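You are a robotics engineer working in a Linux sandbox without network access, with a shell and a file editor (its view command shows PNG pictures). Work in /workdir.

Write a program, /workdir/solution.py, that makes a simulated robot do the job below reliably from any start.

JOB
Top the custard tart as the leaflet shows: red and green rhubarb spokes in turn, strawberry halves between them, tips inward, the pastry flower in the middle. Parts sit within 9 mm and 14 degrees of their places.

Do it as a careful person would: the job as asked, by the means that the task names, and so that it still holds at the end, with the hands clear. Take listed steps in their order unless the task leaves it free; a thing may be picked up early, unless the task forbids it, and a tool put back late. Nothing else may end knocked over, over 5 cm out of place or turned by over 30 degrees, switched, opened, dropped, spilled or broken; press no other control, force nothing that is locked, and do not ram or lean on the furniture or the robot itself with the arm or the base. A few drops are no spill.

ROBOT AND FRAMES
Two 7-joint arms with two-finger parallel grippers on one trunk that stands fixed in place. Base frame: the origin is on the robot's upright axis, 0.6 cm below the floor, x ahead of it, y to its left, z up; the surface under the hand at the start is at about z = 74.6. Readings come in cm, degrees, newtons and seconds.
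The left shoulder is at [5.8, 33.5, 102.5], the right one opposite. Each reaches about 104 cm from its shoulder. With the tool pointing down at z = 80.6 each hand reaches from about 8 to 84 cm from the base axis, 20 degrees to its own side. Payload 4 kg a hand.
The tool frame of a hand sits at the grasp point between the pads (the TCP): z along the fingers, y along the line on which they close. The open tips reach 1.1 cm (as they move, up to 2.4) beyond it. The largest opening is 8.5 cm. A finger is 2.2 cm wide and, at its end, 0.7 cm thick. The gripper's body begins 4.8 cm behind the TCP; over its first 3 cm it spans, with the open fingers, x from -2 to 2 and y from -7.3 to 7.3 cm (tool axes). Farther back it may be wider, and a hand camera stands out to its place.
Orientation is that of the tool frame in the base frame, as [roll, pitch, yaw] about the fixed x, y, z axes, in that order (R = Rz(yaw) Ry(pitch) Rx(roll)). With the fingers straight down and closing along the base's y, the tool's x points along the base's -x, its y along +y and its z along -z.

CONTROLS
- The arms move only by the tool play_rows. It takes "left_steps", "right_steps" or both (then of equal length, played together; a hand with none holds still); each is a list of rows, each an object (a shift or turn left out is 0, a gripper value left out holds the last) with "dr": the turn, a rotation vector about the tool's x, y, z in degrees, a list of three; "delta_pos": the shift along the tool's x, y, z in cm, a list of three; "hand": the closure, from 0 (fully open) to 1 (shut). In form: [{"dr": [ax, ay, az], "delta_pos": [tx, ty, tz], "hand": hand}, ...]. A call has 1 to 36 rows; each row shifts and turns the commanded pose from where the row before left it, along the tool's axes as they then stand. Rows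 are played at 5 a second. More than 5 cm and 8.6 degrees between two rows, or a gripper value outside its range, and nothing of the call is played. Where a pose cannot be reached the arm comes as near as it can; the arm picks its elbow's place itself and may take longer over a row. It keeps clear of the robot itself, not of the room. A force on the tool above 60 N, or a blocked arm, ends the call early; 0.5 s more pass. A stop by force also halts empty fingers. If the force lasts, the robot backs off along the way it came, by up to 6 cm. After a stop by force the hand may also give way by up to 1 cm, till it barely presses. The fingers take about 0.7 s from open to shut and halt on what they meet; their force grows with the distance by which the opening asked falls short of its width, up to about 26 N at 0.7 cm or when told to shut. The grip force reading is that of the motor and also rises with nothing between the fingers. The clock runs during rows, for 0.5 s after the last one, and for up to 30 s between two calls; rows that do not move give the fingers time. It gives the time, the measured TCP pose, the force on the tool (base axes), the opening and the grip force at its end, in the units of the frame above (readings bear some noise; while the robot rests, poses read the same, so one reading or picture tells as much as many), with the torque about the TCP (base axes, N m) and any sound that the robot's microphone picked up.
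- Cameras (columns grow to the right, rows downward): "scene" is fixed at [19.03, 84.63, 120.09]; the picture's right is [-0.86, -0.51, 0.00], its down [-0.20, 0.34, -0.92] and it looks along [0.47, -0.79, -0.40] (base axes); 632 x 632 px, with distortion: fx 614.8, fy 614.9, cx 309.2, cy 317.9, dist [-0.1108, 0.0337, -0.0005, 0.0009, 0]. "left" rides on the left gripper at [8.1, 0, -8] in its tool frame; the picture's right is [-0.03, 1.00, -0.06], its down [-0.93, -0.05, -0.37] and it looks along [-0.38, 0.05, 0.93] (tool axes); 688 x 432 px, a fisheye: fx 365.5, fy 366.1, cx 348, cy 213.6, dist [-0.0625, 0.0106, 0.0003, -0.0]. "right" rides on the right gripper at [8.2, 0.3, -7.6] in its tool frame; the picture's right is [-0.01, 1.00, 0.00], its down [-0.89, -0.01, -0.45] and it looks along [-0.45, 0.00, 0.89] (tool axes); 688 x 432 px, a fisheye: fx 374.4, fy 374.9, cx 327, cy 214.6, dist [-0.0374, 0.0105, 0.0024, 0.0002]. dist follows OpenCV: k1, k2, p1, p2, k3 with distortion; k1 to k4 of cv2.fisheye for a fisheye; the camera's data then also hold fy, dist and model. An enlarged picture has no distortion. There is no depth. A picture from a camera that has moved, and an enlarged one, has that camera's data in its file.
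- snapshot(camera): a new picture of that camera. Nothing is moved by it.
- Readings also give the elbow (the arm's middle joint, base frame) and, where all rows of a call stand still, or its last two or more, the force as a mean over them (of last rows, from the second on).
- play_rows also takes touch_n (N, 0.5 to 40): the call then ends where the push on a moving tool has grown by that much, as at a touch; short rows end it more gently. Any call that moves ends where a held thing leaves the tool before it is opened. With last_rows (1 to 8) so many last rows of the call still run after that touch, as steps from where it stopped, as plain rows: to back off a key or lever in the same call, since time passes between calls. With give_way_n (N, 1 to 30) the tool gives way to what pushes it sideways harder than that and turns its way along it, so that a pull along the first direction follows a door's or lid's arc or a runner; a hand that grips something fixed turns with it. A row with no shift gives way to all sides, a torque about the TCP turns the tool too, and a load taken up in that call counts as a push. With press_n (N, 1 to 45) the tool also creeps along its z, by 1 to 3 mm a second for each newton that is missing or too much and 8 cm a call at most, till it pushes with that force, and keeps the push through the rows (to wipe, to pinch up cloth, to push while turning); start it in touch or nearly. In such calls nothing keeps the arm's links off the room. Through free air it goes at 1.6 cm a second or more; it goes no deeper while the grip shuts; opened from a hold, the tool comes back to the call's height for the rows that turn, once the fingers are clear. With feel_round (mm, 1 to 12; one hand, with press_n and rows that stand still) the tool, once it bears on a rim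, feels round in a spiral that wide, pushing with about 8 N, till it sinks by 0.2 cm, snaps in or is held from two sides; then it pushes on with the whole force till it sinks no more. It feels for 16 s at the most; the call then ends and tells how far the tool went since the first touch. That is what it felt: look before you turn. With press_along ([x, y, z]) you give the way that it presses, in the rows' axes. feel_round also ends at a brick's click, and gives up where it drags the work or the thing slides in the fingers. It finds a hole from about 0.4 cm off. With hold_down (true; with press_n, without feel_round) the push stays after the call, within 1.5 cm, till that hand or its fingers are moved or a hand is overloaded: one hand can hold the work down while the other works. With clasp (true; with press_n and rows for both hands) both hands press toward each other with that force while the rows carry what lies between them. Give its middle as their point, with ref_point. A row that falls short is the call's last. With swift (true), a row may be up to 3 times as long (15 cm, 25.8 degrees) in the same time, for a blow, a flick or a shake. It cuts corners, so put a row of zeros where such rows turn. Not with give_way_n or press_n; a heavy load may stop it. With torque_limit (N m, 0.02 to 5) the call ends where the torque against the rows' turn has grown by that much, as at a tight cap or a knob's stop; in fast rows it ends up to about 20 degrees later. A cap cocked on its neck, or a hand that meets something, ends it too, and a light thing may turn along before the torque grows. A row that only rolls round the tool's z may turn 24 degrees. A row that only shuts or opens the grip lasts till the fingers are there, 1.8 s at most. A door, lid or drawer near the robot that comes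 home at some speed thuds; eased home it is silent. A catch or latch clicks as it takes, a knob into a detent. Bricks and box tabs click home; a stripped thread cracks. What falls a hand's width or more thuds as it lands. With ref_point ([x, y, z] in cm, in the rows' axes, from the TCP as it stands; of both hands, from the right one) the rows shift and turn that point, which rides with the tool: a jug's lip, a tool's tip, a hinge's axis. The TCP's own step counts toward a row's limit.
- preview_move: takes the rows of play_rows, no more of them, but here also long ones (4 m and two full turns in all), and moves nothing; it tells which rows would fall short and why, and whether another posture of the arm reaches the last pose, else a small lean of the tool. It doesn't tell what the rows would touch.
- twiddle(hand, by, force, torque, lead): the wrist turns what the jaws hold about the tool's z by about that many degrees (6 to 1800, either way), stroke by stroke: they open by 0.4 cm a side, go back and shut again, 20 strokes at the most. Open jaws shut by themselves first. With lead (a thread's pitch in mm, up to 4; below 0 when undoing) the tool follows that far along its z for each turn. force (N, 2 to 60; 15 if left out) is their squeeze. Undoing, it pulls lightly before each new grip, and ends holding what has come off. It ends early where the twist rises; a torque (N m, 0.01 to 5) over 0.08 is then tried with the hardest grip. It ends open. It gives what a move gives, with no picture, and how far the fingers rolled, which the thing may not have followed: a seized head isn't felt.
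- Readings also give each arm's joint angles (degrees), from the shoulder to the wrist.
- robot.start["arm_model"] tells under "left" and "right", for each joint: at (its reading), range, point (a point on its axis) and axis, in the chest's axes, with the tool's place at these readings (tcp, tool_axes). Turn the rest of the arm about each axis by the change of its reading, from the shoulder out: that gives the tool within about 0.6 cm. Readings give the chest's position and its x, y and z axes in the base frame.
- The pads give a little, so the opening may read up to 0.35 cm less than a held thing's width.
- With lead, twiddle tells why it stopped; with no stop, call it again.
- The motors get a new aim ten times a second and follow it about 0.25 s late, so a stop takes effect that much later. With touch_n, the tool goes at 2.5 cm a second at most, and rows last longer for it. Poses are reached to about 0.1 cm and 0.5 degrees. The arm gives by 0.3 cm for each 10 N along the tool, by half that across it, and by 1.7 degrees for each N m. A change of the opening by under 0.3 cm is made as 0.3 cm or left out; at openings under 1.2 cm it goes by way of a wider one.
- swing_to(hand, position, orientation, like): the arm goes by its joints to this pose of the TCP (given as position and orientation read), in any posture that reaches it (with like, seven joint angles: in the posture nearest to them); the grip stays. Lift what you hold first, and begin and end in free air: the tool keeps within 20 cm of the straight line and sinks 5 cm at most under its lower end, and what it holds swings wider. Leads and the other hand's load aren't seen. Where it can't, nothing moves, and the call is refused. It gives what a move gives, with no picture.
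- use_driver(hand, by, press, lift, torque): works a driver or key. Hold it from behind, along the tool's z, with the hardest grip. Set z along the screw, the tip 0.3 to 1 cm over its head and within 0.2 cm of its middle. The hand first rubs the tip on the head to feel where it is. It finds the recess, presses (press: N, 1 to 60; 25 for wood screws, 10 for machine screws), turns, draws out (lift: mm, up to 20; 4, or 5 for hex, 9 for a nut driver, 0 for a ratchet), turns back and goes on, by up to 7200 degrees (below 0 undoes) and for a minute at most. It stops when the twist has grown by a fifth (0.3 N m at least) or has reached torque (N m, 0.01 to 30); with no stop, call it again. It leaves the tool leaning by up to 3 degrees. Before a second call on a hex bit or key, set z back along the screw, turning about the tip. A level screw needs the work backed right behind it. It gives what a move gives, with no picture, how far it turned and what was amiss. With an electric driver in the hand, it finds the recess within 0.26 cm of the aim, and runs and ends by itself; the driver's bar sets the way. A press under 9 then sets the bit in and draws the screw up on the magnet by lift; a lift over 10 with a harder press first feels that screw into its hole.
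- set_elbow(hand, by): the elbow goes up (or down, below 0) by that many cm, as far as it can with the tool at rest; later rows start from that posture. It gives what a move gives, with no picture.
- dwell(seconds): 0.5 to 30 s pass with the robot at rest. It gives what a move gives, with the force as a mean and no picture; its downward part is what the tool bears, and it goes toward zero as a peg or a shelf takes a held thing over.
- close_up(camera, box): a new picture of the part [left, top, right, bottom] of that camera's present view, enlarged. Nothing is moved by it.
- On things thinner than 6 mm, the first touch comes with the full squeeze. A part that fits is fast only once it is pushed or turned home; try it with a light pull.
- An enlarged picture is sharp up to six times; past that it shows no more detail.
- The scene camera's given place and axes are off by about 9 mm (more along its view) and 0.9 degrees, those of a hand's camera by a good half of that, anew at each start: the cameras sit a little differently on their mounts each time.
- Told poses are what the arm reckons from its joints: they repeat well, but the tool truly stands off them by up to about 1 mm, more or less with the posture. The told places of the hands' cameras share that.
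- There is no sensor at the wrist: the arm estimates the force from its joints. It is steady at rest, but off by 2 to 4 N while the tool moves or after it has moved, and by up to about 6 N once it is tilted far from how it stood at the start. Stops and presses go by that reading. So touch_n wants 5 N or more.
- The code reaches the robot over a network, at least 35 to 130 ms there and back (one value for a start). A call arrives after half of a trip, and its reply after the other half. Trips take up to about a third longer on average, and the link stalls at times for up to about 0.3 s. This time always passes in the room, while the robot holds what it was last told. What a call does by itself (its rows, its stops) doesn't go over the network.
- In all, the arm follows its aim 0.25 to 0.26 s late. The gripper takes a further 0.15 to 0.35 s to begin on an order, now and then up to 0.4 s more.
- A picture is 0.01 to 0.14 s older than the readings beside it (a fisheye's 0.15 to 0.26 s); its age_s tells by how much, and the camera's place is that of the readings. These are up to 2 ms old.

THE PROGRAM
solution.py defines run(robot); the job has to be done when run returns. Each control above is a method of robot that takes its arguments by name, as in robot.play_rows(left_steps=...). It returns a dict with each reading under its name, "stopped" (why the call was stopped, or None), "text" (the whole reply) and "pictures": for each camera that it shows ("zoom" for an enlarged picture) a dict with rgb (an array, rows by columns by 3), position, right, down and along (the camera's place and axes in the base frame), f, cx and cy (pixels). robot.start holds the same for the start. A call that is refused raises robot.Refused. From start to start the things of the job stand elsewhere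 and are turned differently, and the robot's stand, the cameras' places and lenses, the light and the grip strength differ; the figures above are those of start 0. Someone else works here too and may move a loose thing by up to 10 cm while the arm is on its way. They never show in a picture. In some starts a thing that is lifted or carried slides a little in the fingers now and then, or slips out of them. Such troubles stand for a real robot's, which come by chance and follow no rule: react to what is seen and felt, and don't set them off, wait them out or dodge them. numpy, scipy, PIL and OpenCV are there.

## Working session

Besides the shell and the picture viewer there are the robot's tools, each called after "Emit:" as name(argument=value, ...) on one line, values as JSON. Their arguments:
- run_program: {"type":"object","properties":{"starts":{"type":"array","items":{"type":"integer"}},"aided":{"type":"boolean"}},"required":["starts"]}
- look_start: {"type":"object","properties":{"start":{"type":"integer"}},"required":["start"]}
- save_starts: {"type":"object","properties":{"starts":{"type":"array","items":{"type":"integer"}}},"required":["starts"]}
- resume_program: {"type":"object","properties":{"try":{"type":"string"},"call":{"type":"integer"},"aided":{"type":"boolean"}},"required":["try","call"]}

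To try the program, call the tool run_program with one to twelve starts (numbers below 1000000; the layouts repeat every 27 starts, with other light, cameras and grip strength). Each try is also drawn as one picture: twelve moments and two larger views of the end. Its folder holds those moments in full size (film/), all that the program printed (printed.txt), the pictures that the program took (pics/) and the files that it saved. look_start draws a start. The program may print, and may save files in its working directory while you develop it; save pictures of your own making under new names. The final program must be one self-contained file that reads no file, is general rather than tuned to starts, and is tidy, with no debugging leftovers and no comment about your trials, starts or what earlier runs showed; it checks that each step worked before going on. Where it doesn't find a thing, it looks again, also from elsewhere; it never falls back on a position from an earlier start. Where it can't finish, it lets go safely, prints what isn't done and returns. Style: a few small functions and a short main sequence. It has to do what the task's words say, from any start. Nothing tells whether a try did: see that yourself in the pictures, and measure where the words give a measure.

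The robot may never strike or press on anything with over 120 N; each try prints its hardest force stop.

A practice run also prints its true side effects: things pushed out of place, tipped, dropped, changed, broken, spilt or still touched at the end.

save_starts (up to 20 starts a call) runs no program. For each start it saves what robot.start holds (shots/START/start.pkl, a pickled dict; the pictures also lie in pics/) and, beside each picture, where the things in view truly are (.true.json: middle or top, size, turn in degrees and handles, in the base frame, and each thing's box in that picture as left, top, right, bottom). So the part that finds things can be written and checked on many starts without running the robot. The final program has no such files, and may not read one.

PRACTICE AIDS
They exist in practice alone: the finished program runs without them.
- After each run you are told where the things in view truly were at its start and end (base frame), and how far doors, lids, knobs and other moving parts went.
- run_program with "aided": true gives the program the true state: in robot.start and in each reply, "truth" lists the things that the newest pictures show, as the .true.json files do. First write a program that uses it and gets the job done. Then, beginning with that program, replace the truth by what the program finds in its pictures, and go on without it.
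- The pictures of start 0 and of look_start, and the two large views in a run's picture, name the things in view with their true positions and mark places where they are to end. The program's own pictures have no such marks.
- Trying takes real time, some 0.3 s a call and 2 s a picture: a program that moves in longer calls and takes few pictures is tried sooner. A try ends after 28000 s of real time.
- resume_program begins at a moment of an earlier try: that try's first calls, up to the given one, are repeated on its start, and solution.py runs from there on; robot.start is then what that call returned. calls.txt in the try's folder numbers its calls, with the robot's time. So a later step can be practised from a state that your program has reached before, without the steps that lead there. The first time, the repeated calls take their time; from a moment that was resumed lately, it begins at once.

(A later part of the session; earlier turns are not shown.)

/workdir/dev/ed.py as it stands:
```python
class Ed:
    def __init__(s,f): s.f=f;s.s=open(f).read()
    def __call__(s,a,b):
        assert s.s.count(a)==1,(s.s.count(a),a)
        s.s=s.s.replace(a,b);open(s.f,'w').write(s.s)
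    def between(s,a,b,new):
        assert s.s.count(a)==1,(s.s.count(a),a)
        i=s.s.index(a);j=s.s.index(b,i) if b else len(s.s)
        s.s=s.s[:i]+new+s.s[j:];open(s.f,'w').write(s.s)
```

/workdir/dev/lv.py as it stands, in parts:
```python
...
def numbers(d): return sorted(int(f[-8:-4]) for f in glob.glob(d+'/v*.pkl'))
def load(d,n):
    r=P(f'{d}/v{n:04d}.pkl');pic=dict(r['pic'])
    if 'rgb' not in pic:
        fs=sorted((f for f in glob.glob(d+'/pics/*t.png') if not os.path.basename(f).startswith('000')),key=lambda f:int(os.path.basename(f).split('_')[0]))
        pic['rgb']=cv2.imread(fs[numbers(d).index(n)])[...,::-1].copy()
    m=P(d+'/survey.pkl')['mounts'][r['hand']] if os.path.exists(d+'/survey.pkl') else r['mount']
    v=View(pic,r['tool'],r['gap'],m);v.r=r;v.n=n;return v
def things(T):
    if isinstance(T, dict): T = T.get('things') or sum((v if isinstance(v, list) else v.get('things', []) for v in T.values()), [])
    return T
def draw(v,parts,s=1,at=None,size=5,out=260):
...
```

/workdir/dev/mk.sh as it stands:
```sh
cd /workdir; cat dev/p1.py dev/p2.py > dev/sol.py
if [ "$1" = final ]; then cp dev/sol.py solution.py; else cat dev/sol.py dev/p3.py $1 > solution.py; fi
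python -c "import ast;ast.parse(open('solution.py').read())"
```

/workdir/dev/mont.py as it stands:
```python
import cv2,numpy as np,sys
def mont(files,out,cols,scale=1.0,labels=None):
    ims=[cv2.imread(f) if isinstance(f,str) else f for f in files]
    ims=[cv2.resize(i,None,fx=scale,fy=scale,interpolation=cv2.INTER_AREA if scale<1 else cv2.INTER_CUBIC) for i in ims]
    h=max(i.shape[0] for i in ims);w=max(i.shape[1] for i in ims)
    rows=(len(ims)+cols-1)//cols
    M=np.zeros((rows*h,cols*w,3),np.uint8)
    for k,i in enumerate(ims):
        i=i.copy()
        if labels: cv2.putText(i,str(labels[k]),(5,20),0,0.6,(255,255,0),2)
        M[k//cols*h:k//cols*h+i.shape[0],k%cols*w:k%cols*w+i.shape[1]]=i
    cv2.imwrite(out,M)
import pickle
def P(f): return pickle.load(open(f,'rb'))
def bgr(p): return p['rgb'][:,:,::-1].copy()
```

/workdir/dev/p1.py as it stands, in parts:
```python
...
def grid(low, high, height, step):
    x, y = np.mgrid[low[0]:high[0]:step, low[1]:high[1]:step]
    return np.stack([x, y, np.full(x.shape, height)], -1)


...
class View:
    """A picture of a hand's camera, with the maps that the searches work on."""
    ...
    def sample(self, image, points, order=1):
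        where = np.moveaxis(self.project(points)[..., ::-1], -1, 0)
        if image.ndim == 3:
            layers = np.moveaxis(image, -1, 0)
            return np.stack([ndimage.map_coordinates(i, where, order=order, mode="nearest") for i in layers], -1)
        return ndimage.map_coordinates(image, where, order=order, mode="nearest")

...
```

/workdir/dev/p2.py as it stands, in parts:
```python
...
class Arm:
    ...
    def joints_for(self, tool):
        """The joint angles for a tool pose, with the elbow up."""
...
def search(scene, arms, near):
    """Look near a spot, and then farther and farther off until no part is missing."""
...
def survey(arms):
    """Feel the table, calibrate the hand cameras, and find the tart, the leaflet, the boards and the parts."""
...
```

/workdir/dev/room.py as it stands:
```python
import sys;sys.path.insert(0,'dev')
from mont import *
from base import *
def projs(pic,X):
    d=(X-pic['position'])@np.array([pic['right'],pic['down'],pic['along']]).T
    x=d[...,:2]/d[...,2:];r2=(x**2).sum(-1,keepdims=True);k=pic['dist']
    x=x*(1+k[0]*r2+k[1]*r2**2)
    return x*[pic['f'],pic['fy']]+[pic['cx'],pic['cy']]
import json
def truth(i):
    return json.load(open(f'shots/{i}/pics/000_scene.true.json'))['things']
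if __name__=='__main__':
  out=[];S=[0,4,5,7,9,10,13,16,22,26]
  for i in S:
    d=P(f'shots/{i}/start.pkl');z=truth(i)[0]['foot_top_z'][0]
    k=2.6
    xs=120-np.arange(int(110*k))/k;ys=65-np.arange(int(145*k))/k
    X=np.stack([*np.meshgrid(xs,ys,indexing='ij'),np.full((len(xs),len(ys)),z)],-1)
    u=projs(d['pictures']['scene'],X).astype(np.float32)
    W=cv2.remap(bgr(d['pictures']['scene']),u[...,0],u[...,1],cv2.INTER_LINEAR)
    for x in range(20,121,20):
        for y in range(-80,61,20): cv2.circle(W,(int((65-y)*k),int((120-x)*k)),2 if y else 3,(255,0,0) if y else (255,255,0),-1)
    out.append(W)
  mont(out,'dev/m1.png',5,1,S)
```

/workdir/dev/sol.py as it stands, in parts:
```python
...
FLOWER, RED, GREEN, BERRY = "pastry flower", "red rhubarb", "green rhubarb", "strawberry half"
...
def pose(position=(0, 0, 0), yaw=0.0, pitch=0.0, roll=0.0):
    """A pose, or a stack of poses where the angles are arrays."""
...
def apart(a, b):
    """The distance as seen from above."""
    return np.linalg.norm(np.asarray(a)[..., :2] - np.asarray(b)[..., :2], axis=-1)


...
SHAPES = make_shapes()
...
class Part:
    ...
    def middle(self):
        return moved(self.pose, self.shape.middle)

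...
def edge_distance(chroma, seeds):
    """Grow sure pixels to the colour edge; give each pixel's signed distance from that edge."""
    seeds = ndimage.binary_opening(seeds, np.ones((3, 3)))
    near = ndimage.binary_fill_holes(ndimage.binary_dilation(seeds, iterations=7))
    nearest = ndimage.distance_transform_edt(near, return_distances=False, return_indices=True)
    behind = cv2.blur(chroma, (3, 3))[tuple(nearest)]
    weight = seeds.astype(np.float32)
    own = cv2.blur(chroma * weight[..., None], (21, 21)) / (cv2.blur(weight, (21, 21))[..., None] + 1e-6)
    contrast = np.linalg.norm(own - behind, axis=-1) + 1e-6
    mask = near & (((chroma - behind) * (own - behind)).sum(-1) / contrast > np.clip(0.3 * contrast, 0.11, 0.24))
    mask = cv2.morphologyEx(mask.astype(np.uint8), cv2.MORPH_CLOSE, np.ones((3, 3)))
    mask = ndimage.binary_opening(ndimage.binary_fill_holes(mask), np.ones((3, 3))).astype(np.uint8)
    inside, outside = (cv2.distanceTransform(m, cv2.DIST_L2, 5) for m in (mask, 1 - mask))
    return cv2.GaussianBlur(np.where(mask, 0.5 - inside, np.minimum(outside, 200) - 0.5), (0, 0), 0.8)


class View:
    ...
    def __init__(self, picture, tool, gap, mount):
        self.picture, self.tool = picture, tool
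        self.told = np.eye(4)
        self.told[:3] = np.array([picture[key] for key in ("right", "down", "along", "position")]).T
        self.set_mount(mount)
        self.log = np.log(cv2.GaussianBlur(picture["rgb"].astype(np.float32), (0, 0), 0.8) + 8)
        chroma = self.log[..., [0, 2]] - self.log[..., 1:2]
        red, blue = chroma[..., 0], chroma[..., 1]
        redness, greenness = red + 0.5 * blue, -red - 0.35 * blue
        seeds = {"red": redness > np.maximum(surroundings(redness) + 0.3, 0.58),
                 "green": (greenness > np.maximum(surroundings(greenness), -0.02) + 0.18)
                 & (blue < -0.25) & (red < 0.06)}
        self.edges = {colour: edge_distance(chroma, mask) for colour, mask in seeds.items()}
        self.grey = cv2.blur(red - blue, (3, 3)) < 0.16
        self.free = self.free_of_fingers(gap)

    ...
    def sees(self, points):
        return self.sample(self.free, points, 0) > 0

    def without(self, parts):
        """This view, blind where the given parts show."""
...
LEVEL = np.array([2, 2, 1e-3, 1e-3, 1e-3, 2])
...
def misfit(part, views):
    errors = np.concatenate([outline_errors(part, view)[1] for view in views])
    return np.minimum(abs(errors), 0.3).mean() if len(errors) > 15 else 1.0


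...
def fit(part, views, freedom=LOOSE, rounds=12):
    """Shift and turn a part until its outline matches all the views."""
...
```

```bash
cd /workdir; for s in 0; do awk '/MOVE.* str/{f=1} f' runs/008_start$s/log.txt | cut -c1-190 | head -64; done; grep END runs/008*/log.txt
```

```text
[641s #311] MOVE right str c2.3 w2.8 part [ 74.14 -18.56  75.43] y139 t0 pick [ 74.42 -18.81  78.08] y139 t7 drop [57.95  0.42 79.28] y25 t7 5.7s
[667s #317]  LOST 1 str shift [-0.01  0.05] y-0 mis 0.128 vs-true [-0.37  0.39 -0.03] y-151 T0
[667s #317] PICK FAILED
[694s #331] locate (array([ 74.4 , -18.77]),) 17 0.3s
[694s #331]   NEW str [ 74.39 -18.91  75.43] y-68 t3 3 0.018 vs-true [-0.12 -0.04 -0.03] y2 T0
[694s #331] MOVE right str c2.3 w2.8 part [ 54.73 -21.94  75.43] y126 t0 pick [ 54.95 -22.25  78.08] y126 t7 drop [57.95  0.42 79.28] y25 t7 5.4s
[716s #335]  confirm 1 str shift [ 0.08 -0.02] y-1 mis 0.022 vs-true [ 0.01  0.04 -0.03] y2 T0
[720s #337]  lower None err [-0.03  0.01  0.  ] gap 3.64 F 0.1
[725s #340]  squeeze True 2.8 gap 2.55 F 2.5
[739s #346]  lower None err [-0.01  0.08  0.  ] gap 2.55 F 2.2
[744s #351]  confirm 1 str shift [-0.15  0.03] y5 mis 0.031 vs-true [-0.16 -0.09 -0.03] y8 T0
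[744s #351] MOVE right str c2.8 w2.8 part [ 65.02 -18.21  75.43] y69 t0 pick [ 64.97 -18.34  78.2 ] y-111 t21 drop [57.95  6.87 79.4 ] y160 t21 4.8s
[759s #355]  confirm 1 str shift [-0.02 -0.04] y-0 mis 0.015 vs-true [ 0.   -0.06 -0.03] y1 T0
[764s #357]  lower None err [0.03 0.03 0.05] gap 3.64 F 0.1
[768s #360]  squeeze True 2.8 gap 2.52 F 1.5
[792s #368]  lower None err [-0.01  0.02  0.11] gap 2.52 F 1.7
[797s #373]  confirm 1 str shift [-0.2   0.08] y-4 mis 0.023 vs-true [-0.13  0.   -0.03] y-1 T0
[797s #373] MOVE right str c2.8 w2.8 part [ 51.12 -20.46  75.43] y136 t0 pick [ 51.22 -20.56  78.2 ] y-44 t21 drop [73.25  7.41 79.4 ] y25 t21 4.1s
[818s #379]  confirm 1 str shift [ 0.09 -0.08] y-2 mis 0.018 vs-true [ 0.01 -0.05 -0.03] y-0 T0
[823s #381]  lower None err [0.02 0.02 0.07] gap 3.6 F 0.1
[829s #385]  squeeze True 2.8 gap 2.42 F 8.1
[842s #391]  lower None err [-0.   -0.02  0.  ] gap 2.42 F 8.2
[848s #396]  confirm 1 str shift [-0.   -0.06] y1 mis 0.019 vs-true [ 0.03 -0.01 -0.03] y1 T0
[848s #396] MOVE left str c2.8 w2.8 part [ 68.32 -14.62  75.43] y-176 t0 pick [ 68.46 -14.61  78.2 ] y-176 t21 drop [62.81 -3.8  79.4 ] y70 t21 3.7s
[867s #402]  confirm 1 str shift [ 0.17 -0.08] y1 mis 0.042 vs-true [ 0.2  -0.   -0.03] y2 T0
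[872s #404]  lower None err [ 0.06 -0.   -0.07] gap 3.64 F 0.0
[876s #407]  squeeze True 2.8 gap 2.59 F 2.7
[879s #410] REFUSED swing_to {'hand': 'left', 'position': [62.814798727165126, -3.7965681670561406, 85.43], 'orientation': [180.0, 21.000000000000018, 69.52982622676335], 'like': [23.5085202
[887s #411] NOTE play_rows stopped in row 36 (left hand): the force on the tool changed by as much as was asked
[890s #413] NOTE play_rows stopped in row 9 (left hand): the force on the tool changed by as much as was asked
[891s #414]  lower 78.1 err [ 0.04 -0.04  0.71] gap 2.59 F 2.6
[896s #417] PUT FAILED
[936s #432] locate (array([ 68.7 , -14.69]),) 17 0.4s
[936s #432]   NEW str [ 68.37 -14.6   75.43] y-175 t0 0 0.025 vs-true [-0.03  0.1  -0.03] y2 T0
[936s #432] MOVE right str c3.4 w2.8 part [ 61.08 -29.49  75.43] y-18 t0 pick [ 60.94 -29.45  78.2 ] y162 t21 drop [68.61 11.73 79.4 ] y70 t21 4.0s
[958s #436]  confirm 1 str shift [-0.02  0.01] y-2 mis 0.013 vs-true [-0.05  0.02 -0.03] y0 T0
[964s #438]  lower None err [-0.02  0.06  0.05] gap 3.57 F 0.1
[968s #441]  squeeze True 2.8 gap 2.55 F 1.4
[984s #449]  lower None err [ 0.08 -0.03  0.17] gap 2.55 F 2.0
[990s #454]  confirm 1 str shift [-0.14 -0.02] y-3 mis 0.016 vs-true [ 0.03  0.09 -0.03] y0 T0
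[990s #454] MOVE right str c2.9 w2.8 part [ 69.93 -20.03  75.43] y179 t0 pick [ 70.06 -20.04  78.2 ] y179 t21 drop [62.27 11.51 79.4 ] y-65 t21 3.2s
[1002s #458]  confirm 1 str shift [0.06 0.03] y-0 mis 0.030 vs-true [ 0.09  0.09 -0.03] y2 T0
[1008s #460]  lower None err [-0.06 -0.03 -0.01] gap 3.64 F 0.1
[1013s #464]  squeeze True 2.8 gap 2.42 F 6.9
[1016s #467] REFUSED swing_to {'hand': 'right', 'position': [62.272424214422955, 11.506598235784969, 85.43], 'orientation': [180.0, 21.000000000000004, -65.47017377323665], 'like': [29.47705
[1024s #468] NOTE play_rows stopped in row 35 (right hand): the force on the tool changed by as much as was asked
[1027s #470] NOTE play_rows stopped in row 8 (right hand): the force on the tool changed by as much as was asked
[1028s #471]  lower 78.18 err [0.03 0.02 0.79] gap 2.42 F 6.9
[1032s #474] PUT FAILED
[1060s #488] locate (array([ 70.09, -20.04]),) 17 0.3s
[1060s #488]   NEW str [ 70.05 -20.03  75.43] y178 t0 0 0.022 vs-true [-0.04  0.07 -0.03] y2 T0
[1060s #488] MOVE right str c3.8 w2.8 part [ 52.31 -16.64  75.43] y-122 t0 pick [ 52.38 -16.53  78.2 ] y-122 t21 drop [73.48  1.07 79.4 ] y160 t21 3.0s
[1070s #492]  confirm 1 str shift [0.04 0.02] y2 mis 0.025 vs-true [-16.05  -1.91  -0.03] y57 T0
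[1076s #494]  lower None err [-0.06 -0.01  0.04] gap 3.64 F 0.1
[1080s #497]  squeeze True 2.8 gap 2.52 F 1.5
[1101s #505]  lower None err [-0.01  0.04 -0.06] gap 2.52 F 1.3
[1107s #510]  confirm 1 str shift [0.04 0.07] y-0 mis 0.027 vs-true [ 0.3  -6.12 -0.03] y-45 T0
[1107s #510] MOVE right str c4.7 w2.8 part [ 70.05 -20.03  75.43] y178 t0 pick [ 70.44 -20.04  78.08] y-2 t7 drop [69.26 -3.8  79.28] y-65 t7 2.3s
[1119s #514]  confirm 1 str shift [ 0.03 -0.04] y-0 mis 0.018 vs-true [-0.01  0.03 -0.03] y1 T0
[1125s #516]  lower None err [0.07 0.02 0.02] gap 3.6 F 0.1
[1129s #519] NOTE play_rows stopped in row 3 (right hand): the held thing left the tool
[1132s #521]  squeeze True 2.8 gap 2.06 F 8.3
[1144s #527]  lower None err [-0.01  0.11 -0.04] gap 2.06 F 8.1
[1150s #532]  LOST 1 str shift [0.09 0.09] y8 mis 0.119 vs-true [ 0.09 -0.07 -0.03] y11 T1
runs/008_start0/log.txt:[3324s #1529] END open 4 max [ 3.37 23.19] fail 16 real 2653
runs/008_start13/log.txt:[4264s #1930] END open 2 max [ 3.18 22.09] fail 55 real 3246
runs/008_start2/log.txt:[4011s #1875] END open 3 max [ 3.24 23.74] fail 49 real 3156
runs/008_start22/log.txt:[3721s #1649] END open 4 max [ 3.38 23.53] fail 23 real 2808
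runs/008_start26/log.txt:[5499s #2461] END open 4 max [ 3.59 22.68] fail 52 real 4192
runs/008_start4/log.txt:[4040s #1917] END open 9 max [ 4.64 40.85] fail 40 real 3117
```

```bash
cd /workdir && grep -c REFUSED runs/008*/log.txt; for f in runs/008*/log.txt; do grep -E 'MOVE|RELAY|REFUSED' $f | grep -B1 REFUSED | grep -v '^--' | python -c "
import sys,re
for l in sys.stdin:
    l=re.sub(r'(\d\.\d)\d+',r'\1',l.strip());l=re.sub(r\"'|swing_to|position|orientation|hand|; nothing moved|part .*?(?=pick)\",'',l);print(l[:170])
" | head -12; done
```

```text
runs/008_start0/log.txt:4
runs/008_start13/log.txt:0
runs/008_start2/log.txt:0
runs/008_start22/log.txt:3
runs/008_start26/log.txt:0
runs/008_start4/log.txt:1
[848s #396] MOVE left str c2.8 w2.8 pick [ 68.4 -14.6  78.2 ] y-176 t21 drop [62.8 -3.8  79.4 ] y70 t21 3.7s
[879s #410] REFUSED  {: left, : [62.8, -3.7, 85.4], : [180.0, 21.0, 69.5], like: [23.5, 59.4, 0.0, 48.2, -22.0, 72.4, -86.2]} it found no way there
[990s #454] MOVE right str c2.9 w2.8 pick [ 70.0 -20.0  78.2 ] y179 t21 drop [62.2 11.5 79.4 ] y-65 t21 3.2s
[1016s #467] REFUSED  {: right, : [62.2, 11.5, 85.4], : [180.0, 21.0, -65.4], like: [29.4, 67.2, 0.0, 30.7, -21.2, 80.6, -91.7]} it found no way there
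[1221s #564] RELAY left gre c14.5 w5.8 pick [69.9  8.7 79.3] y138 t6 drop [46.6   5.6 76.7] y-120 t56 0.8s
[1256s #577] REFUSED  {: left, : [36.6, 12.3, 87.9], : [-180.0, -55.9, -120.0], like: [-2.0, 43.3, 0.0, 108.9, -47.2, 73.1, 155.6]} it found no way there
[1844s #847] RELAY left gre c15.3 w5.8 pick [69.7  8.9 79.3] y139 t22 drop [46.3  5.3 77.  ] y-120 t56 0.8s
[1876s #860] REFUSED  {: left, : [36.4, 12.1, 87.9], : [-174.0, -55.9, -120.0], like: [-4.0, 41.5, 0.0, 114.8, -52.6, 68.9, 161.5]} it found no way there
[970s #434] MOVE left str c3.0 w2.8 pick [66.4 -9.   78.3] y122 t7 drop [70.3 12.7 79.5] y-151 t7 3.8s
[999s #445] REFUSED  {: left, : [70.3, 12.7, 83.1], : [-180.0, 7.0, -151.2], like: [19.8, 57.6, 0.0, 53.1, 5.7, 64.7, 129.1]} it found no way there
[1603s #700] MOVE right str c7.2 w2.8 pick [ 81.9 -22.6   77.6] y172 t21 drop [58.7 16.2 79.6] y-61 t21 2.2s
[1623s #712] REFUSED  {: right, : [58.7, 16.2, 85.6], : [180.0, 21.0, -61.2], like: [34.2, 68.0, 0.0, 28.5, -21.1, 81.8, -92.6]} it found no way there
[1774s #785] MOVE right str c9.7 w2.8 pick [ 81.7  -22.3  77.6] y169 t21 drop [58.7 16.2 79.6] y-61 t21 2.2s
[1798s #799] REFUSED  {: right, : [58.7, 16.2, 85.6], : [180.0, 21.0, -61.2], like: [34.2, 68.0, 0.0, 28.5, -21.1, 81.8, -92.6]} it found no way there
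[1008s #490] MOVE right str c3.2 w2.8 pick [ 62.1 -15.0  77.0] y-144 t21 drop [74.6  -1.0 78.2] y162 t21 4.8s
[1047s #504] REFUSED  {: right, : [74.6, -1.0, 84.2], : [180.0, 21.0, 162.3], like: [31.3, 63.2, 0.0, 41.9, 17.8, 61.8, 124.3]} it found no way there
```

```bash
cd /workdir && for s in 2 4 13 22 26; do echo == $s; awk '/MOVE.* str/{exit} /MOVE/{f=1} f' runs/008_start$s/log.txt | grep -E 'RELAY|LOST|FAIL|NEW|NOTE' | cut -c1-170 | head -14; done; grep -h squeeze runs/008*/log.txt | awk '{k=$5" "$4" "int($9); c[k]++} END{for(k in c) print k,c[k]}' | sort -n | tr '\n' ';'
```

```text
== 2
[280s #125] RELAY left red c5.2 w1.8 part [73.65 39.33 73.69] y133 t8 pick [72.83 40.27 75.92] y-48 t0 drop [45.89  3.66 76.22] y-90 t9 1.2s
[347s #165] RELAY left red c10.5 w5.8 part [49.99 26.43 73.3 ] y76 t16 pick [50.   26.19 75.89] y-14 t9 drop [46.65  2.92 76.08] y-180 t22 0.6s
[559s #267] RELAY left gre c7.8 w5.8 part [59.31 38.63 73.72] y-11 t18 pick [59.18 38.95 76.08] y79 t15 drop [46.67  2.49 75.96] y180 t9 0.8s
== 4
[216s #94] NOTE play_rows stopped in row 3 (left hand): the held thing left the tool
[358s #166] RELAY left red c5.2 w1.8 part [73.97 38.82 74.11] y72 t11 pick [74.34 40.04 76.23] y-108 t0 drop [46.69  2.2  76.25] y-90 t14 0.7s
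[411s #192]  LOST 1 red shift [-1.83  8.53] y1 mis 0.035 vs-true [ 0.05 -0.15 -0.02] y1 T0
[411s #192] PICK FAILED
[436s #206]   NEW red [44.75 10.24 73.48] y94 t0 0 0.045 vs-true [ 0.05  0.04 -0.02] y1 T0
[627s #308] RELAY left gre c6.6 w5.8 part [48.38 23.05 74.44] y102 t97 pick [49.07 23.2  75.85] y12 t21 drop [47.16  2.61 75.85] y-120 t56 0.6s
== 13
[511s #239]   NEW gre [54.07 27.82 73.12] y10 t0 0 0.057 vs-true [-0.03  0.02  0.02] y0 T0
== 22
[271s #124] RELAY left red c8.4 w1.8 part [75.38 40.87 75.49] y148 t12 pick [75.51 41.16 78.42] y149 t9 drop [42.86  9.1  77.93] y90 t14 1.1s
[360s #164] RELAY left red c8.5 w5.8 part [50.03 31.23 75.18] y114 t20 pick [49.72 31.33 77.43] y-156 t9 drop [42.27  8.49 77.56] y-0 t15 0.5s
[449s #204]  LOST 1 red shift [-0.04  0.02] y0 mis 0.147 vs-true [ 0.08 -0.08 -0.03] y1 T0
[449s #204] PUT FAILED
[478s #218]  LOST 4 pas shift [ 0.04 -0.02] y-0 mis 0.115 
[478s #218]   NEW red [69.2   9.43 76.87] y6 t0 0 0.056 vs-true [ 0.1  -0.07 -0.03] y0 T0
[496s #223]  LOST 1 pas shift [0.48 0.06] y-11 mis 1.000 
[496s #223] PICK FAILED
[633s #290]   NEW pas [63.01  8.64 76.87] y7 t0 0 0.068 
== 26
[268s #119] PICK FAILED
[299s #133]  LOST 4 red shift [2.38 7.93] y-1 mis 0.078 vs-true [ 0.05 -0.23 -0.05] y-3 T0
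[299s #133]   NEW red [69.5  28.65 74.35] y171 t0 0 0.040 vs-true [ 0.   -0.15 -0.05] y-0 T0
[382s #173] RELAY left red c7.5 w5.8 part [69.46 35.16 73.95] y173 t22 pick [69.29 35.51 76.28] y-97 t15 drop [44.02  0.33 76.16] y-180 t9 0.6s
[404s #182] NOTE play_rows stopped in row 3 (left hand): the held thing left the tool
1.8 False 0 1;1.8 True 10 3;1.8 True 11 2;1.8 True 5 11;1.8 True 6 10;1.8 True 7 15;1.8 True 8 12;1.8 True 9 7;2.8 False 0 5;2.8 True 1 6;2.8 True 11 1;2.8 True 12 1;2.8 True 14 1;2.8 True 15 1;2.8 True 16 1;2.8 True 2 15;2.8 True 21 1;2.8 True 22 1;2.8 True 24 3;2.8 True 25 1;2.8 True 28 1;2.8 True 3 10;2.8 True 4 7;2.8 True 5 3;2.8 True 6 5;2.8 True 8 3;2.8 True 9 1;3.2 False 0 21;3.2 True 1 6;3.2 True 2 4;3.2 True 23 1;3.2 True 3 3;3.2 True 4 1;3.2 True 5 2;3.2 True 6 1;3.2 True 8 3;4.7 False 0 49;4.7 True 1 10;4.7 True 15 1;4.7 True 2 3;4.7 True 28 1;4.7 True 3 1;5.8 True 4 5;5.8 True 5 3;5.8 True 6 2;5.8 True 7 1;5.8 True 8 1;
```

```bash
cd /workdir && export OMP_NUM_THREADS=1 && cat > dev/t6.py <<'EOF'
import sys;sys.path.insert(0,'dev')
from lv import *
import re
class R:
    def __init__(s,i): s.start=P(f'shots/{i}/start.pkl')
D=[]
for d in sorted(glob.glob('runs/008*')):
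    last=None
    for n in numbers(d):
        r=P(f'{d}/v{n:04d}.pkl');m=r['move']
        if m and apart(r['tool'][:3,3],m['drop'][:3,3])<.3 and r['gap']<m['width']:
            a=Arm(R(0),r['hand']);D.append(round(abs(a.joints_for(m['pick'])[6]-a.joints_for(m['drop'])[6])))
print(sorted(D)[-30:])
out=[];L=[]
for s,ns in((22,(204,218,223)),):
    d=f'runs/008_start{s}'
    for n in ns:
        v=load(d,n);out.append(draw(v,[Part(*p) for p in v.r['scene']['parts']]));L.append((s,n))
for s in (0,2,4):
    d=f'runs/008_start{s}';l=[x for x in open(d+'/log.txt') if 'LOST 4 gre' in x][0];print(l.strip());n=int(re.search(r'#(\d+)',l)[1])
    v=load(d,n);out.append(draw(v,[Part(*p) for p in v.r['scene']['parts']]));L.append((s,n))
mont(out,'dev/m1.png',2,1,L)
EOF
python dev/t6.py
```

```text
[154, 164, 169, 170, 171, 176, 176, 177, 183, 189, 191, 191, 192, 192, 195, 197, 198, 202, 205, 212, 222, 228, 234, 236, 241, 249, 267, 297, 314, 325]
[1178s #546]  LOST 4 gre shift [0.04 0.14] y0 mis 0.132 vs-true [-0.01  0.05  0.03] y0 T0
[1188s #556]  LOST 4 gre shift [-0.01  0.01] y-0 mis 0.115 vs-true [-0.08  0.04 -0.05] y-0 T0Traceback (most recent call last):
  File "/workdir/dev/t6.py", line 20, in <module>
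    d=f'runs/008_start{s}';l=[x for x in open(d+'/log.txt') if 'LOST 4 gre' in x][0];print(l.strip());n=int(re.search(r'#(\d+)',l)[1])
                             ~~~~~~~~~~~~~~~~~~~~~~~~~~~~~~~~~~~~~~~~~~~~~~~~~~~~^^^
IndexError: list index out of range
```

```bash
cd /workdir && export OMP_NUM_THREADS=1 && sed -i "s/if 'LOST 4 gre' in x/if 'LOST 4 gre' in x or 'LOST 4 red' in x/" dev/t6.py && python dev/t6.py | tail -1
```

```text
[1188s #556]  LOST 4 gre shift [-0.01  0.01] y-0 mis 0.115 vs-true [-0.08  0.04 -0.05] y-0 T0Traceback (most recent call last):
  File "/workdir/dev/t6.py", line 20, in <module>
    d=f'runs/008_start{s}';l=[x for x in open(d+'/log.txt') if 'LOST 4 gre' in x or 'LOST 4 red' in x][0];print(l.strip());n=int(re.search(r'#(\d+)',l)[1])
                             ~~~~~~~~~~~~~~~~~~~~~~~~~~~~~~~~~~~~~~~~~~~~~~~~~~~~~~~~~~~~~~~~~~~~~~~~~^^^
IndexError: list index out of range
```

View /workdir/dev/m1.png

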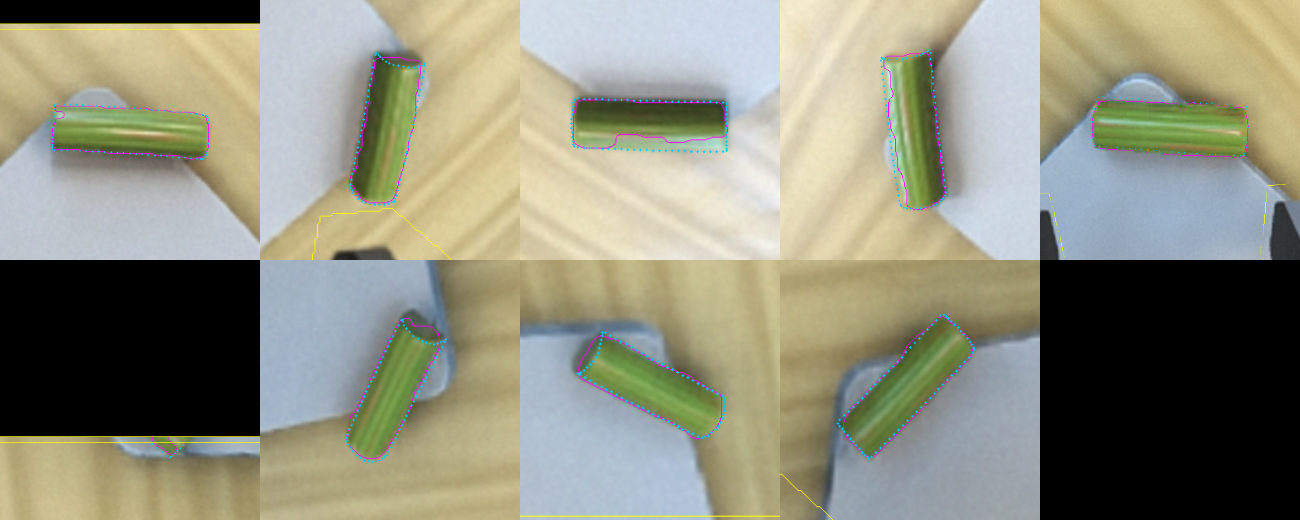

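```bash
cd /workdir && export OMP_NUM_THREADS=1 && sed -i "s/if 'LOST 4 gre' in x or 'LOST 4 red' in x/if ('LOST 4 gre' if s<4 else 'LOST 4') in x/" dev/t6.py && python dev/t6.py | tail -1
```

```text
[1207s #582]  LOST 4 str shift [-0.05 -0.02] y1 mis 0.110 vs-true [-0.18 -0.14 -0.62] y12 T4
```

View /workdir/dev/m1.png

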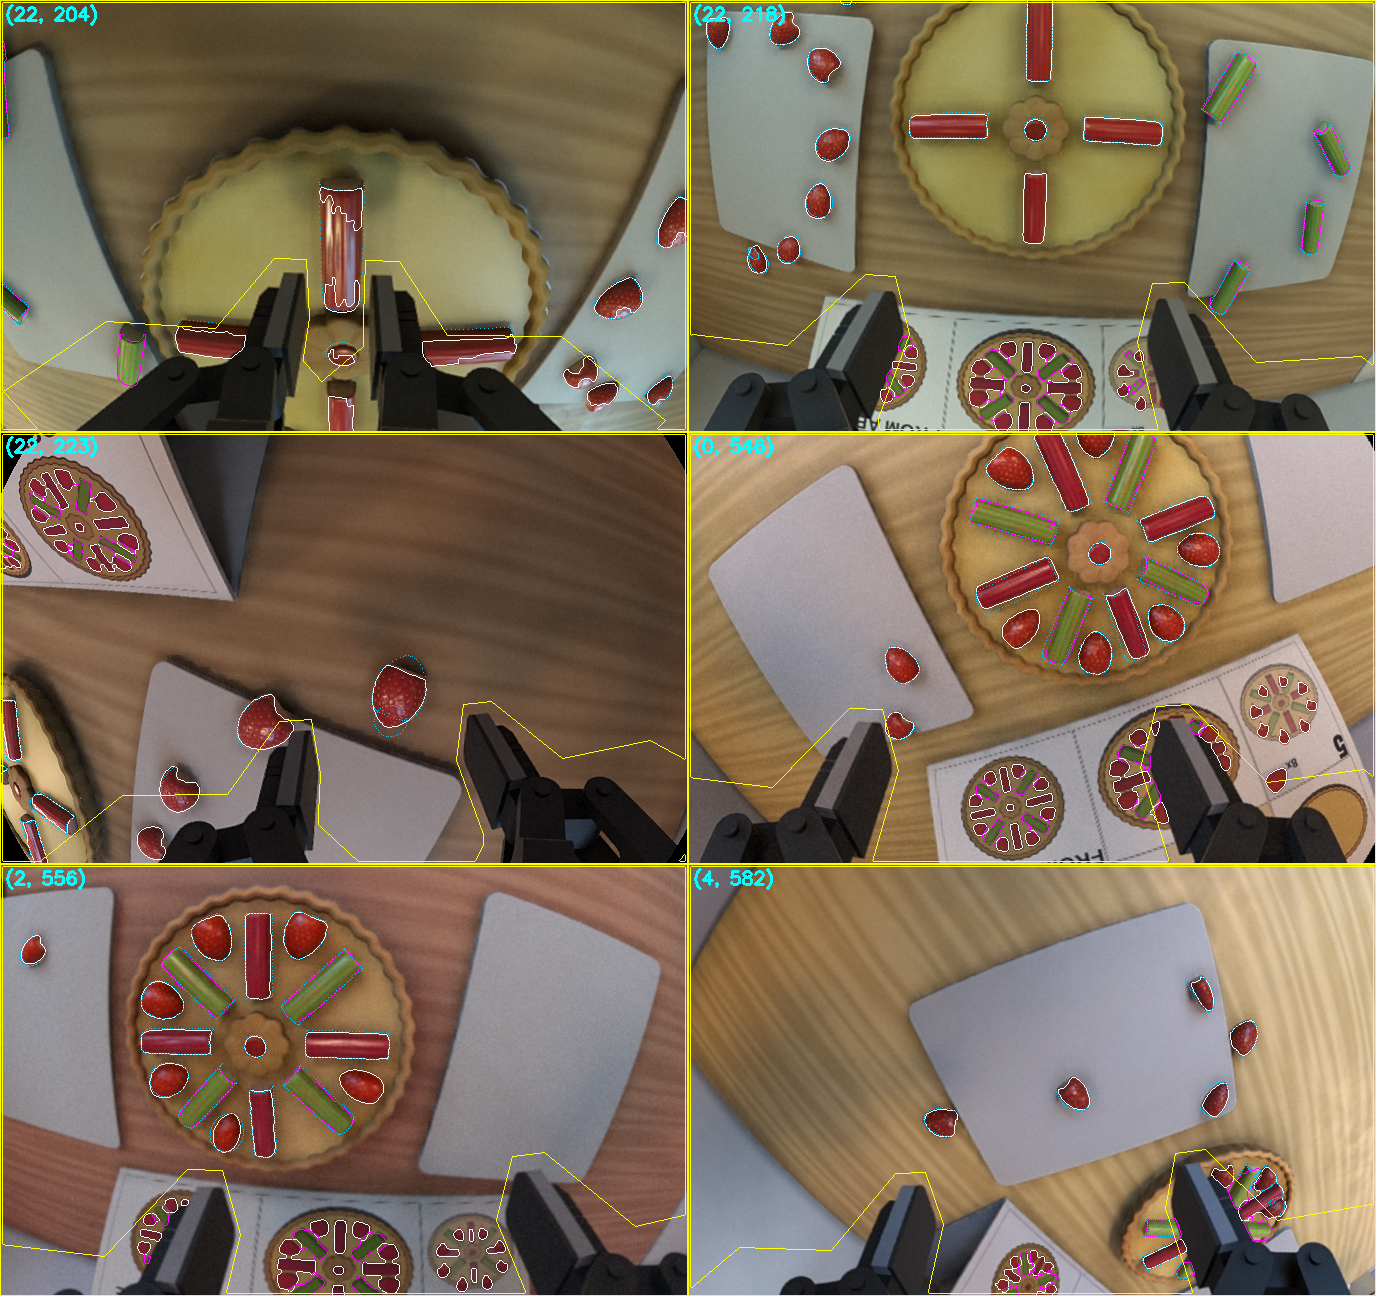

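```bash
cd /workdir && export OMP_NUM_THREADS=1 && cat >> dev/lv.py <<'EOF'
KIND={'red':RED,'gre':GREEN,'str':BERRY,'pas':FLOWER}
def true_parts(T):
    out=[]
    for t in things(T):
        k=KIND.get(t['name'][:3])
        if k:
            p=Part(k,pose(t['centre'],t['yaw'])@pose(-SHAPES[k].middle));p.tilt=t['tilt'];p.size=t['size'];out.append(p)
    return out
def groups(d,upto=1e9):
    import re
    N=numbers(d);G=[(N[4:8],1),(N[12:16],-1)]
    for l in open(d+'/log.txt'):
        m=re.match(r'\[\d+s #(\d+)\] locate \(array\(\[(.*?)\]',l)
        if m and N[15]<int(m[1])<upto: i=N.index(int(m[1]));G.append((N[i-3:i+1],np.array(eval(m[2]))))
    return G
EOF
cat > dev/t7.py <<'EOF'
import sys;sys.path.insert(0,'dev')
from lv import *
from multiprocessing import Pool
def job(d):
    R=[]
    for n in [n for n in numbers(d) if n<600][4::2]:
        v=load(d,n);T=true_parts(v.r['truth']);z=P(d+'/survey.pkl')['table']
        known=[Part(*p) for p in v.r['scene']['parts']] if v.r['scene'] else []
        for p in T:
            if p.tilt or p.middle[2]>z+3.2 or apart(p.middle,v.eye)>1.1*(v.eye[2]-z) or v.sees(p.body).mean()<.9: continue
            w=v.without([q for q in T+known if apart(q.middle,p.middle)>1.5]);m=misfit(fit(p,[w],LEVEL,4),[w])
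            if m<1: R.append((p.kind[:3]+str(round(p.pose[2,3]-z)),m,draw(w,[p],2,p.middle,4,150) if m>.1 else None))
    return R
R=sum(Pool(2).map(job,sorted(glob.glob('runs/008*'))),[])
for k in sorted({r[0] for r in R}):
    m=[r[1] for r in R if r[0]==k];print(k,len(m),(np.percentile(m,[50,75,90,97,100])*1000).round())
B=[r for r in R if r[2] is not None];print(len(B));B=B[::max(1,len(B)//40)][:40]
mont([b[2] for b in B],'dev/m1.png',10,1,['%.2f'%b[1] for b in B])
EOF
time python dev/t7.py
```

```text
gre0 11 [ 38.  53.  72. 147. 179.]
gre1 110 [ 41.  54.  69.  90. 128.]
gre2 247 [ 57.  74.  98. 145. 195.]
red0 22 [39. 47. 61. 64. 64.]
red1 60 [ 39.  51.  68.  93. 104.]
red2 302 [ 45.  63.  88. 134. 188.]
str0 91 [ 32.  55. 180. 197. 201.]
str1 374 [ 25.  36.  57.  98. 190.]
str2 228 [ 35.  53.  91. 113. 132.]
95
real	0m30.187s
user	0m57.618s
sys	0m0.608s
```

View /workdir/dev/m1.png

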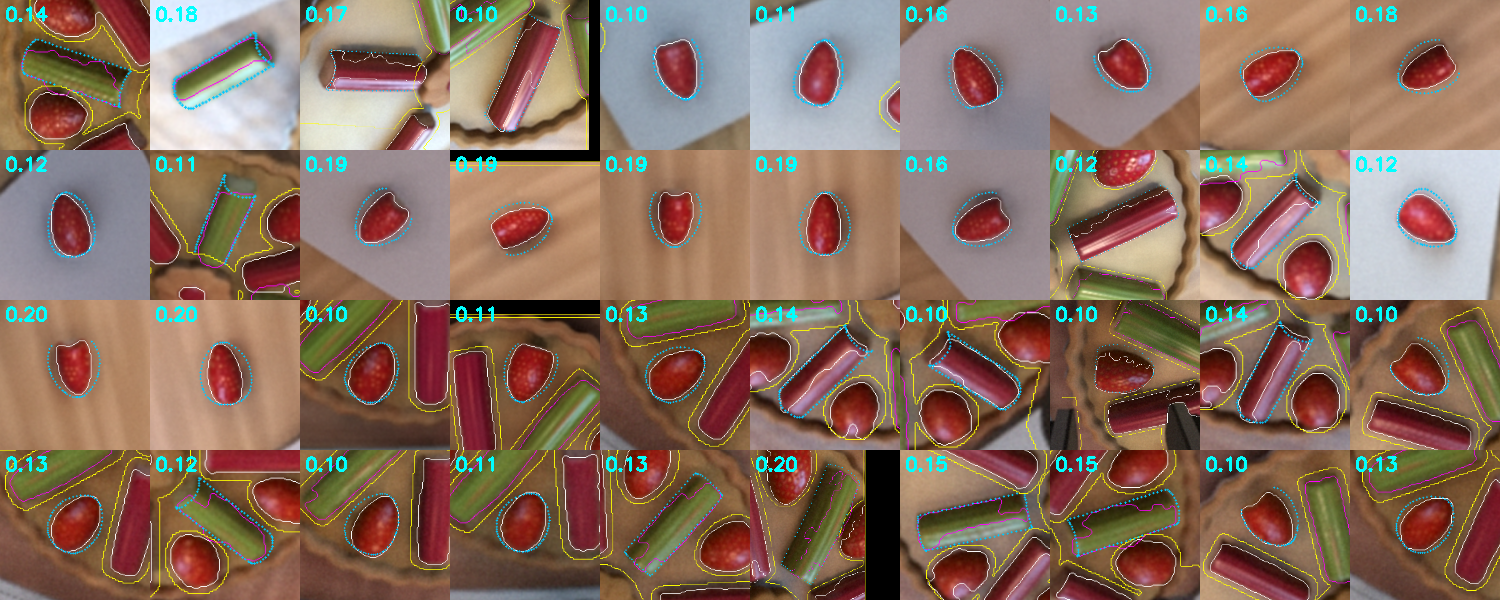

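```bash
cd /workdir && export OMP_NUM_THREADS=1 && cat > dev/t7.py <<'EOF'
import sys;sys.path.insert(0,'dev')
from lv import *
import sol,lv
from multiprocessing import Pool
src=open('dev/sol.py').read()
MASK="    mask = cv2.morphologyEx(mask.astype"
VAR={'base':[],
 'off3':[(', 0.8) + 8)',', 0.8) + 3)')],
 'blue':[(', 0.8) + 8)',', 0.8) + 3)'),(MASK,"    mask |= near & ((chroma[...,1]-chroma[...,0]*0) > ndimage.maximum_filter(behind[..., 1],15) + 0.15)\n"+MASK)],
 'blue2':[(', 0.8) + 8)',', 0.8) + 3)'),(MASK,"    mask |= near & (np.maximum(chroma[...,1]- ndimage.maximum_filter(behind[..., 1],15),-9) > 0.15)\n"+MASK),('iterations=7','iterations=10'),('(21, 21)','(27, 27)')],
 'low':[(', 0.8) + 8)',', 0.8) + 3)'),('np.clip(0.3 * contrast, 0.11, 0.24)','np.clip(0.27 * contrast, 0.08, 0.24)')],
 'seed':[(', 0.8) + 8)',', 0.8) + 3)'),('-0.02) + 0.18','-0.04) + 0.15'),('(red < 0.06)','(red < 0.1)')],
}
def job(a):
    d,var=a;s=src
    for x,y in VAR[var]: assert x in s,x;s=s.replace(x,y)
    exec(s,sol.__dict__);lv.View=sol.View
    R=[]
    for n in [n for n in numbers(d) if n<600][4::2]:
        v=load(d,n);T=true_parts(v.r['truth']);z=P(d+'/survey.pkl')['table']
        known=[Part(*p) for p in v.r['scene']['parts']] if v.r['scene'] else []
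        for p in T:
            if p.kind==BERRY and n>420: continue
            if p.tilt or p.middle[2]>z+3.2 or apart(p.middle,v.eye)>1.1*(v.eye[2]-z) or v.sees(p.body).mean()<.9: continue
            w=v.without([q for q in T+known if apart(q.middle,p.middle)>1.5]);f=fit(p,[w],LEVEL,4);m=misfit(f,[w])
            if m<1: R.append((p.kind[:3]+str(int(p.pose[2,3]-z>1.5)),m,apart(f.middle,p.middle)))
    return R
for var in sys.argv[1:] or VAR:
    R=sum(Pool(2).map(job,[(d,var) for d in sorted(glob.glob('runs/008*'))]),[])
    print(var,*[f"{k}{(np.percentile([r[1] for r in R if r[0]==k],[50,90,98])*1000).astype(int)}{np.percentile([r[2] for r in R if r[0]==k],95):.2f}" for k in sorted({r[0] for r in R})],flush=True)
EOF
time python dev/t7.py
```

```text
base gre0[40 72 99]0.20 gre1[ 56  98 150]0.26 red0[39 63 93]0.22 red1[ 44  88 138]0.24 str0[ 25  49 104]0.18 str1[ 34  57 107]0.19
off3 gre0[38 67 97]0.22 gre1[ 56 102 149]0.25 red0[39 60 82]0.22 red1[ 43  78 135]0.25 str0[ 26  50 100]0.18 str1[ 34  64 101]0.18
blue gre0[38 67 94]0.22 gre1[ 57 102 149]0.25 red0[40 61 82]0.22 red1[ 48  79 135]0.26 str0[ 26  50 100]0.19 str1[ 37  64 101]0.18
blue2 gre0[37 65 98]0.20 gre1[ 58 101 128]0.27 red0[41 66 84]0.25 red1[ 47  81 105]0.28 str0[ 27  50 100]0.18 str1[ 39  71 102]0.17
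low gre0[37 67 87]0.20 gre1[ 56  95 137]0.25 red0[38 58 80]0.22 red1[ 43  76 130]0.26 str0[ 27  51 100]0.18 str1[ 34  64 100]0.18
seed gre0[36 64 92]0.21 gre1[ 53  90 124]0.25 red0[39 60 82]0.22 red1[ 43  78 135]0.25 str0[ 26  50 100]0.18 str1[ 34  64 101]0.18
real	2m59.613s
user	5m45.993s
sys	0m2.320s
```

```bash
cd /workdir && export OMP_NUM_THREADS=1 && python - <<'EOF'
import sys;sys.path.insert(0,'dev')
from ed import Ed
e=Ed('dev/p1.py')
e(', 0.8) + 8)',', 0.8) + 3)');e('np.clip(0.3 * contrast, 0.11, 0.24)','np.clip(0.27 * contrast, 0.09, 0.24)');e('-0.02) + 0.18','-0.03) + 0.16');e('(red < 0.06)','(red < 0.09)')
EOF
sh dev/mk.sh; python - <<'EOF'
import sys;sys.path.insert(0,'dev')
from lv import *
from room import truth
out=[]
for i in range(27):
    st=P(f'shots/{i}/start.pkl');T=truth(i);z=T[0]['foot_top_z'][0];c=np.array(T[0]['centre'][:2])
    for h,s in(('left',1),('right',-1)):
        v=View(st['pictures'][h],pose(st[h+'_position'],*st[h+'_orientation'][::-1]),8.5,np.eye(4))
        w=v.log[...,0]-v.log[...,2];r=[]
        for a in (grid(c+[-7,s*24.5-5],c+[7,s*24.5+5],z+.8,.5),grid(c+[-25,s*20-20],c+[-17,s*20+20],z,.5)):
            k=v.sees(a);r.append(np.median(v.sample(w,a)[k]) if k.sum()>50 else np.nan)
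        out.append((*r,np.percentile(w[v.free>0],70)))
out=np.array(out);print(out[np.argsort(-np.nan_to_num(out[:,0],nan=-9))][:10].T);print(out[np.argsort(out[:,1])][:10].T);print(np.nanpercentile(out,[0,25,50,75,100],0).T)
EOF
```

```text
[[ 0.1   0.1   0.09  0.04  0.03  0.02  0.02  0.01  0.   -0.  ]
 [ 0.62  0.52  0.57  0.45  0.5   0.57  0.39  0.56  0.44  0.67]
 [ 0.68  0.56  0.67  0.54  0.58  0.66  0.49  0.62  0.51  0.72]]
[[-0.16 -0.18 -0.2  -0.04 -0.02 -0.15 -0.02 -0.19 -0.11 -0.13]
 [ 0.22  0.26  0.31  0.33  0.34  0.34  0.35  0.35  0.36  0.37]
 [ 0.33  0.3   0.39  0.38  0.44  0.46  0.42  0.42  0.42  0.42]]
[[-0.21 -0.11 -0.06 -0.01  0.1 ]
 [ 0.22  0.4   0.49  0.57  0.69]
 [ 0.3   0.46  0.54  0.62  0.76]]
```

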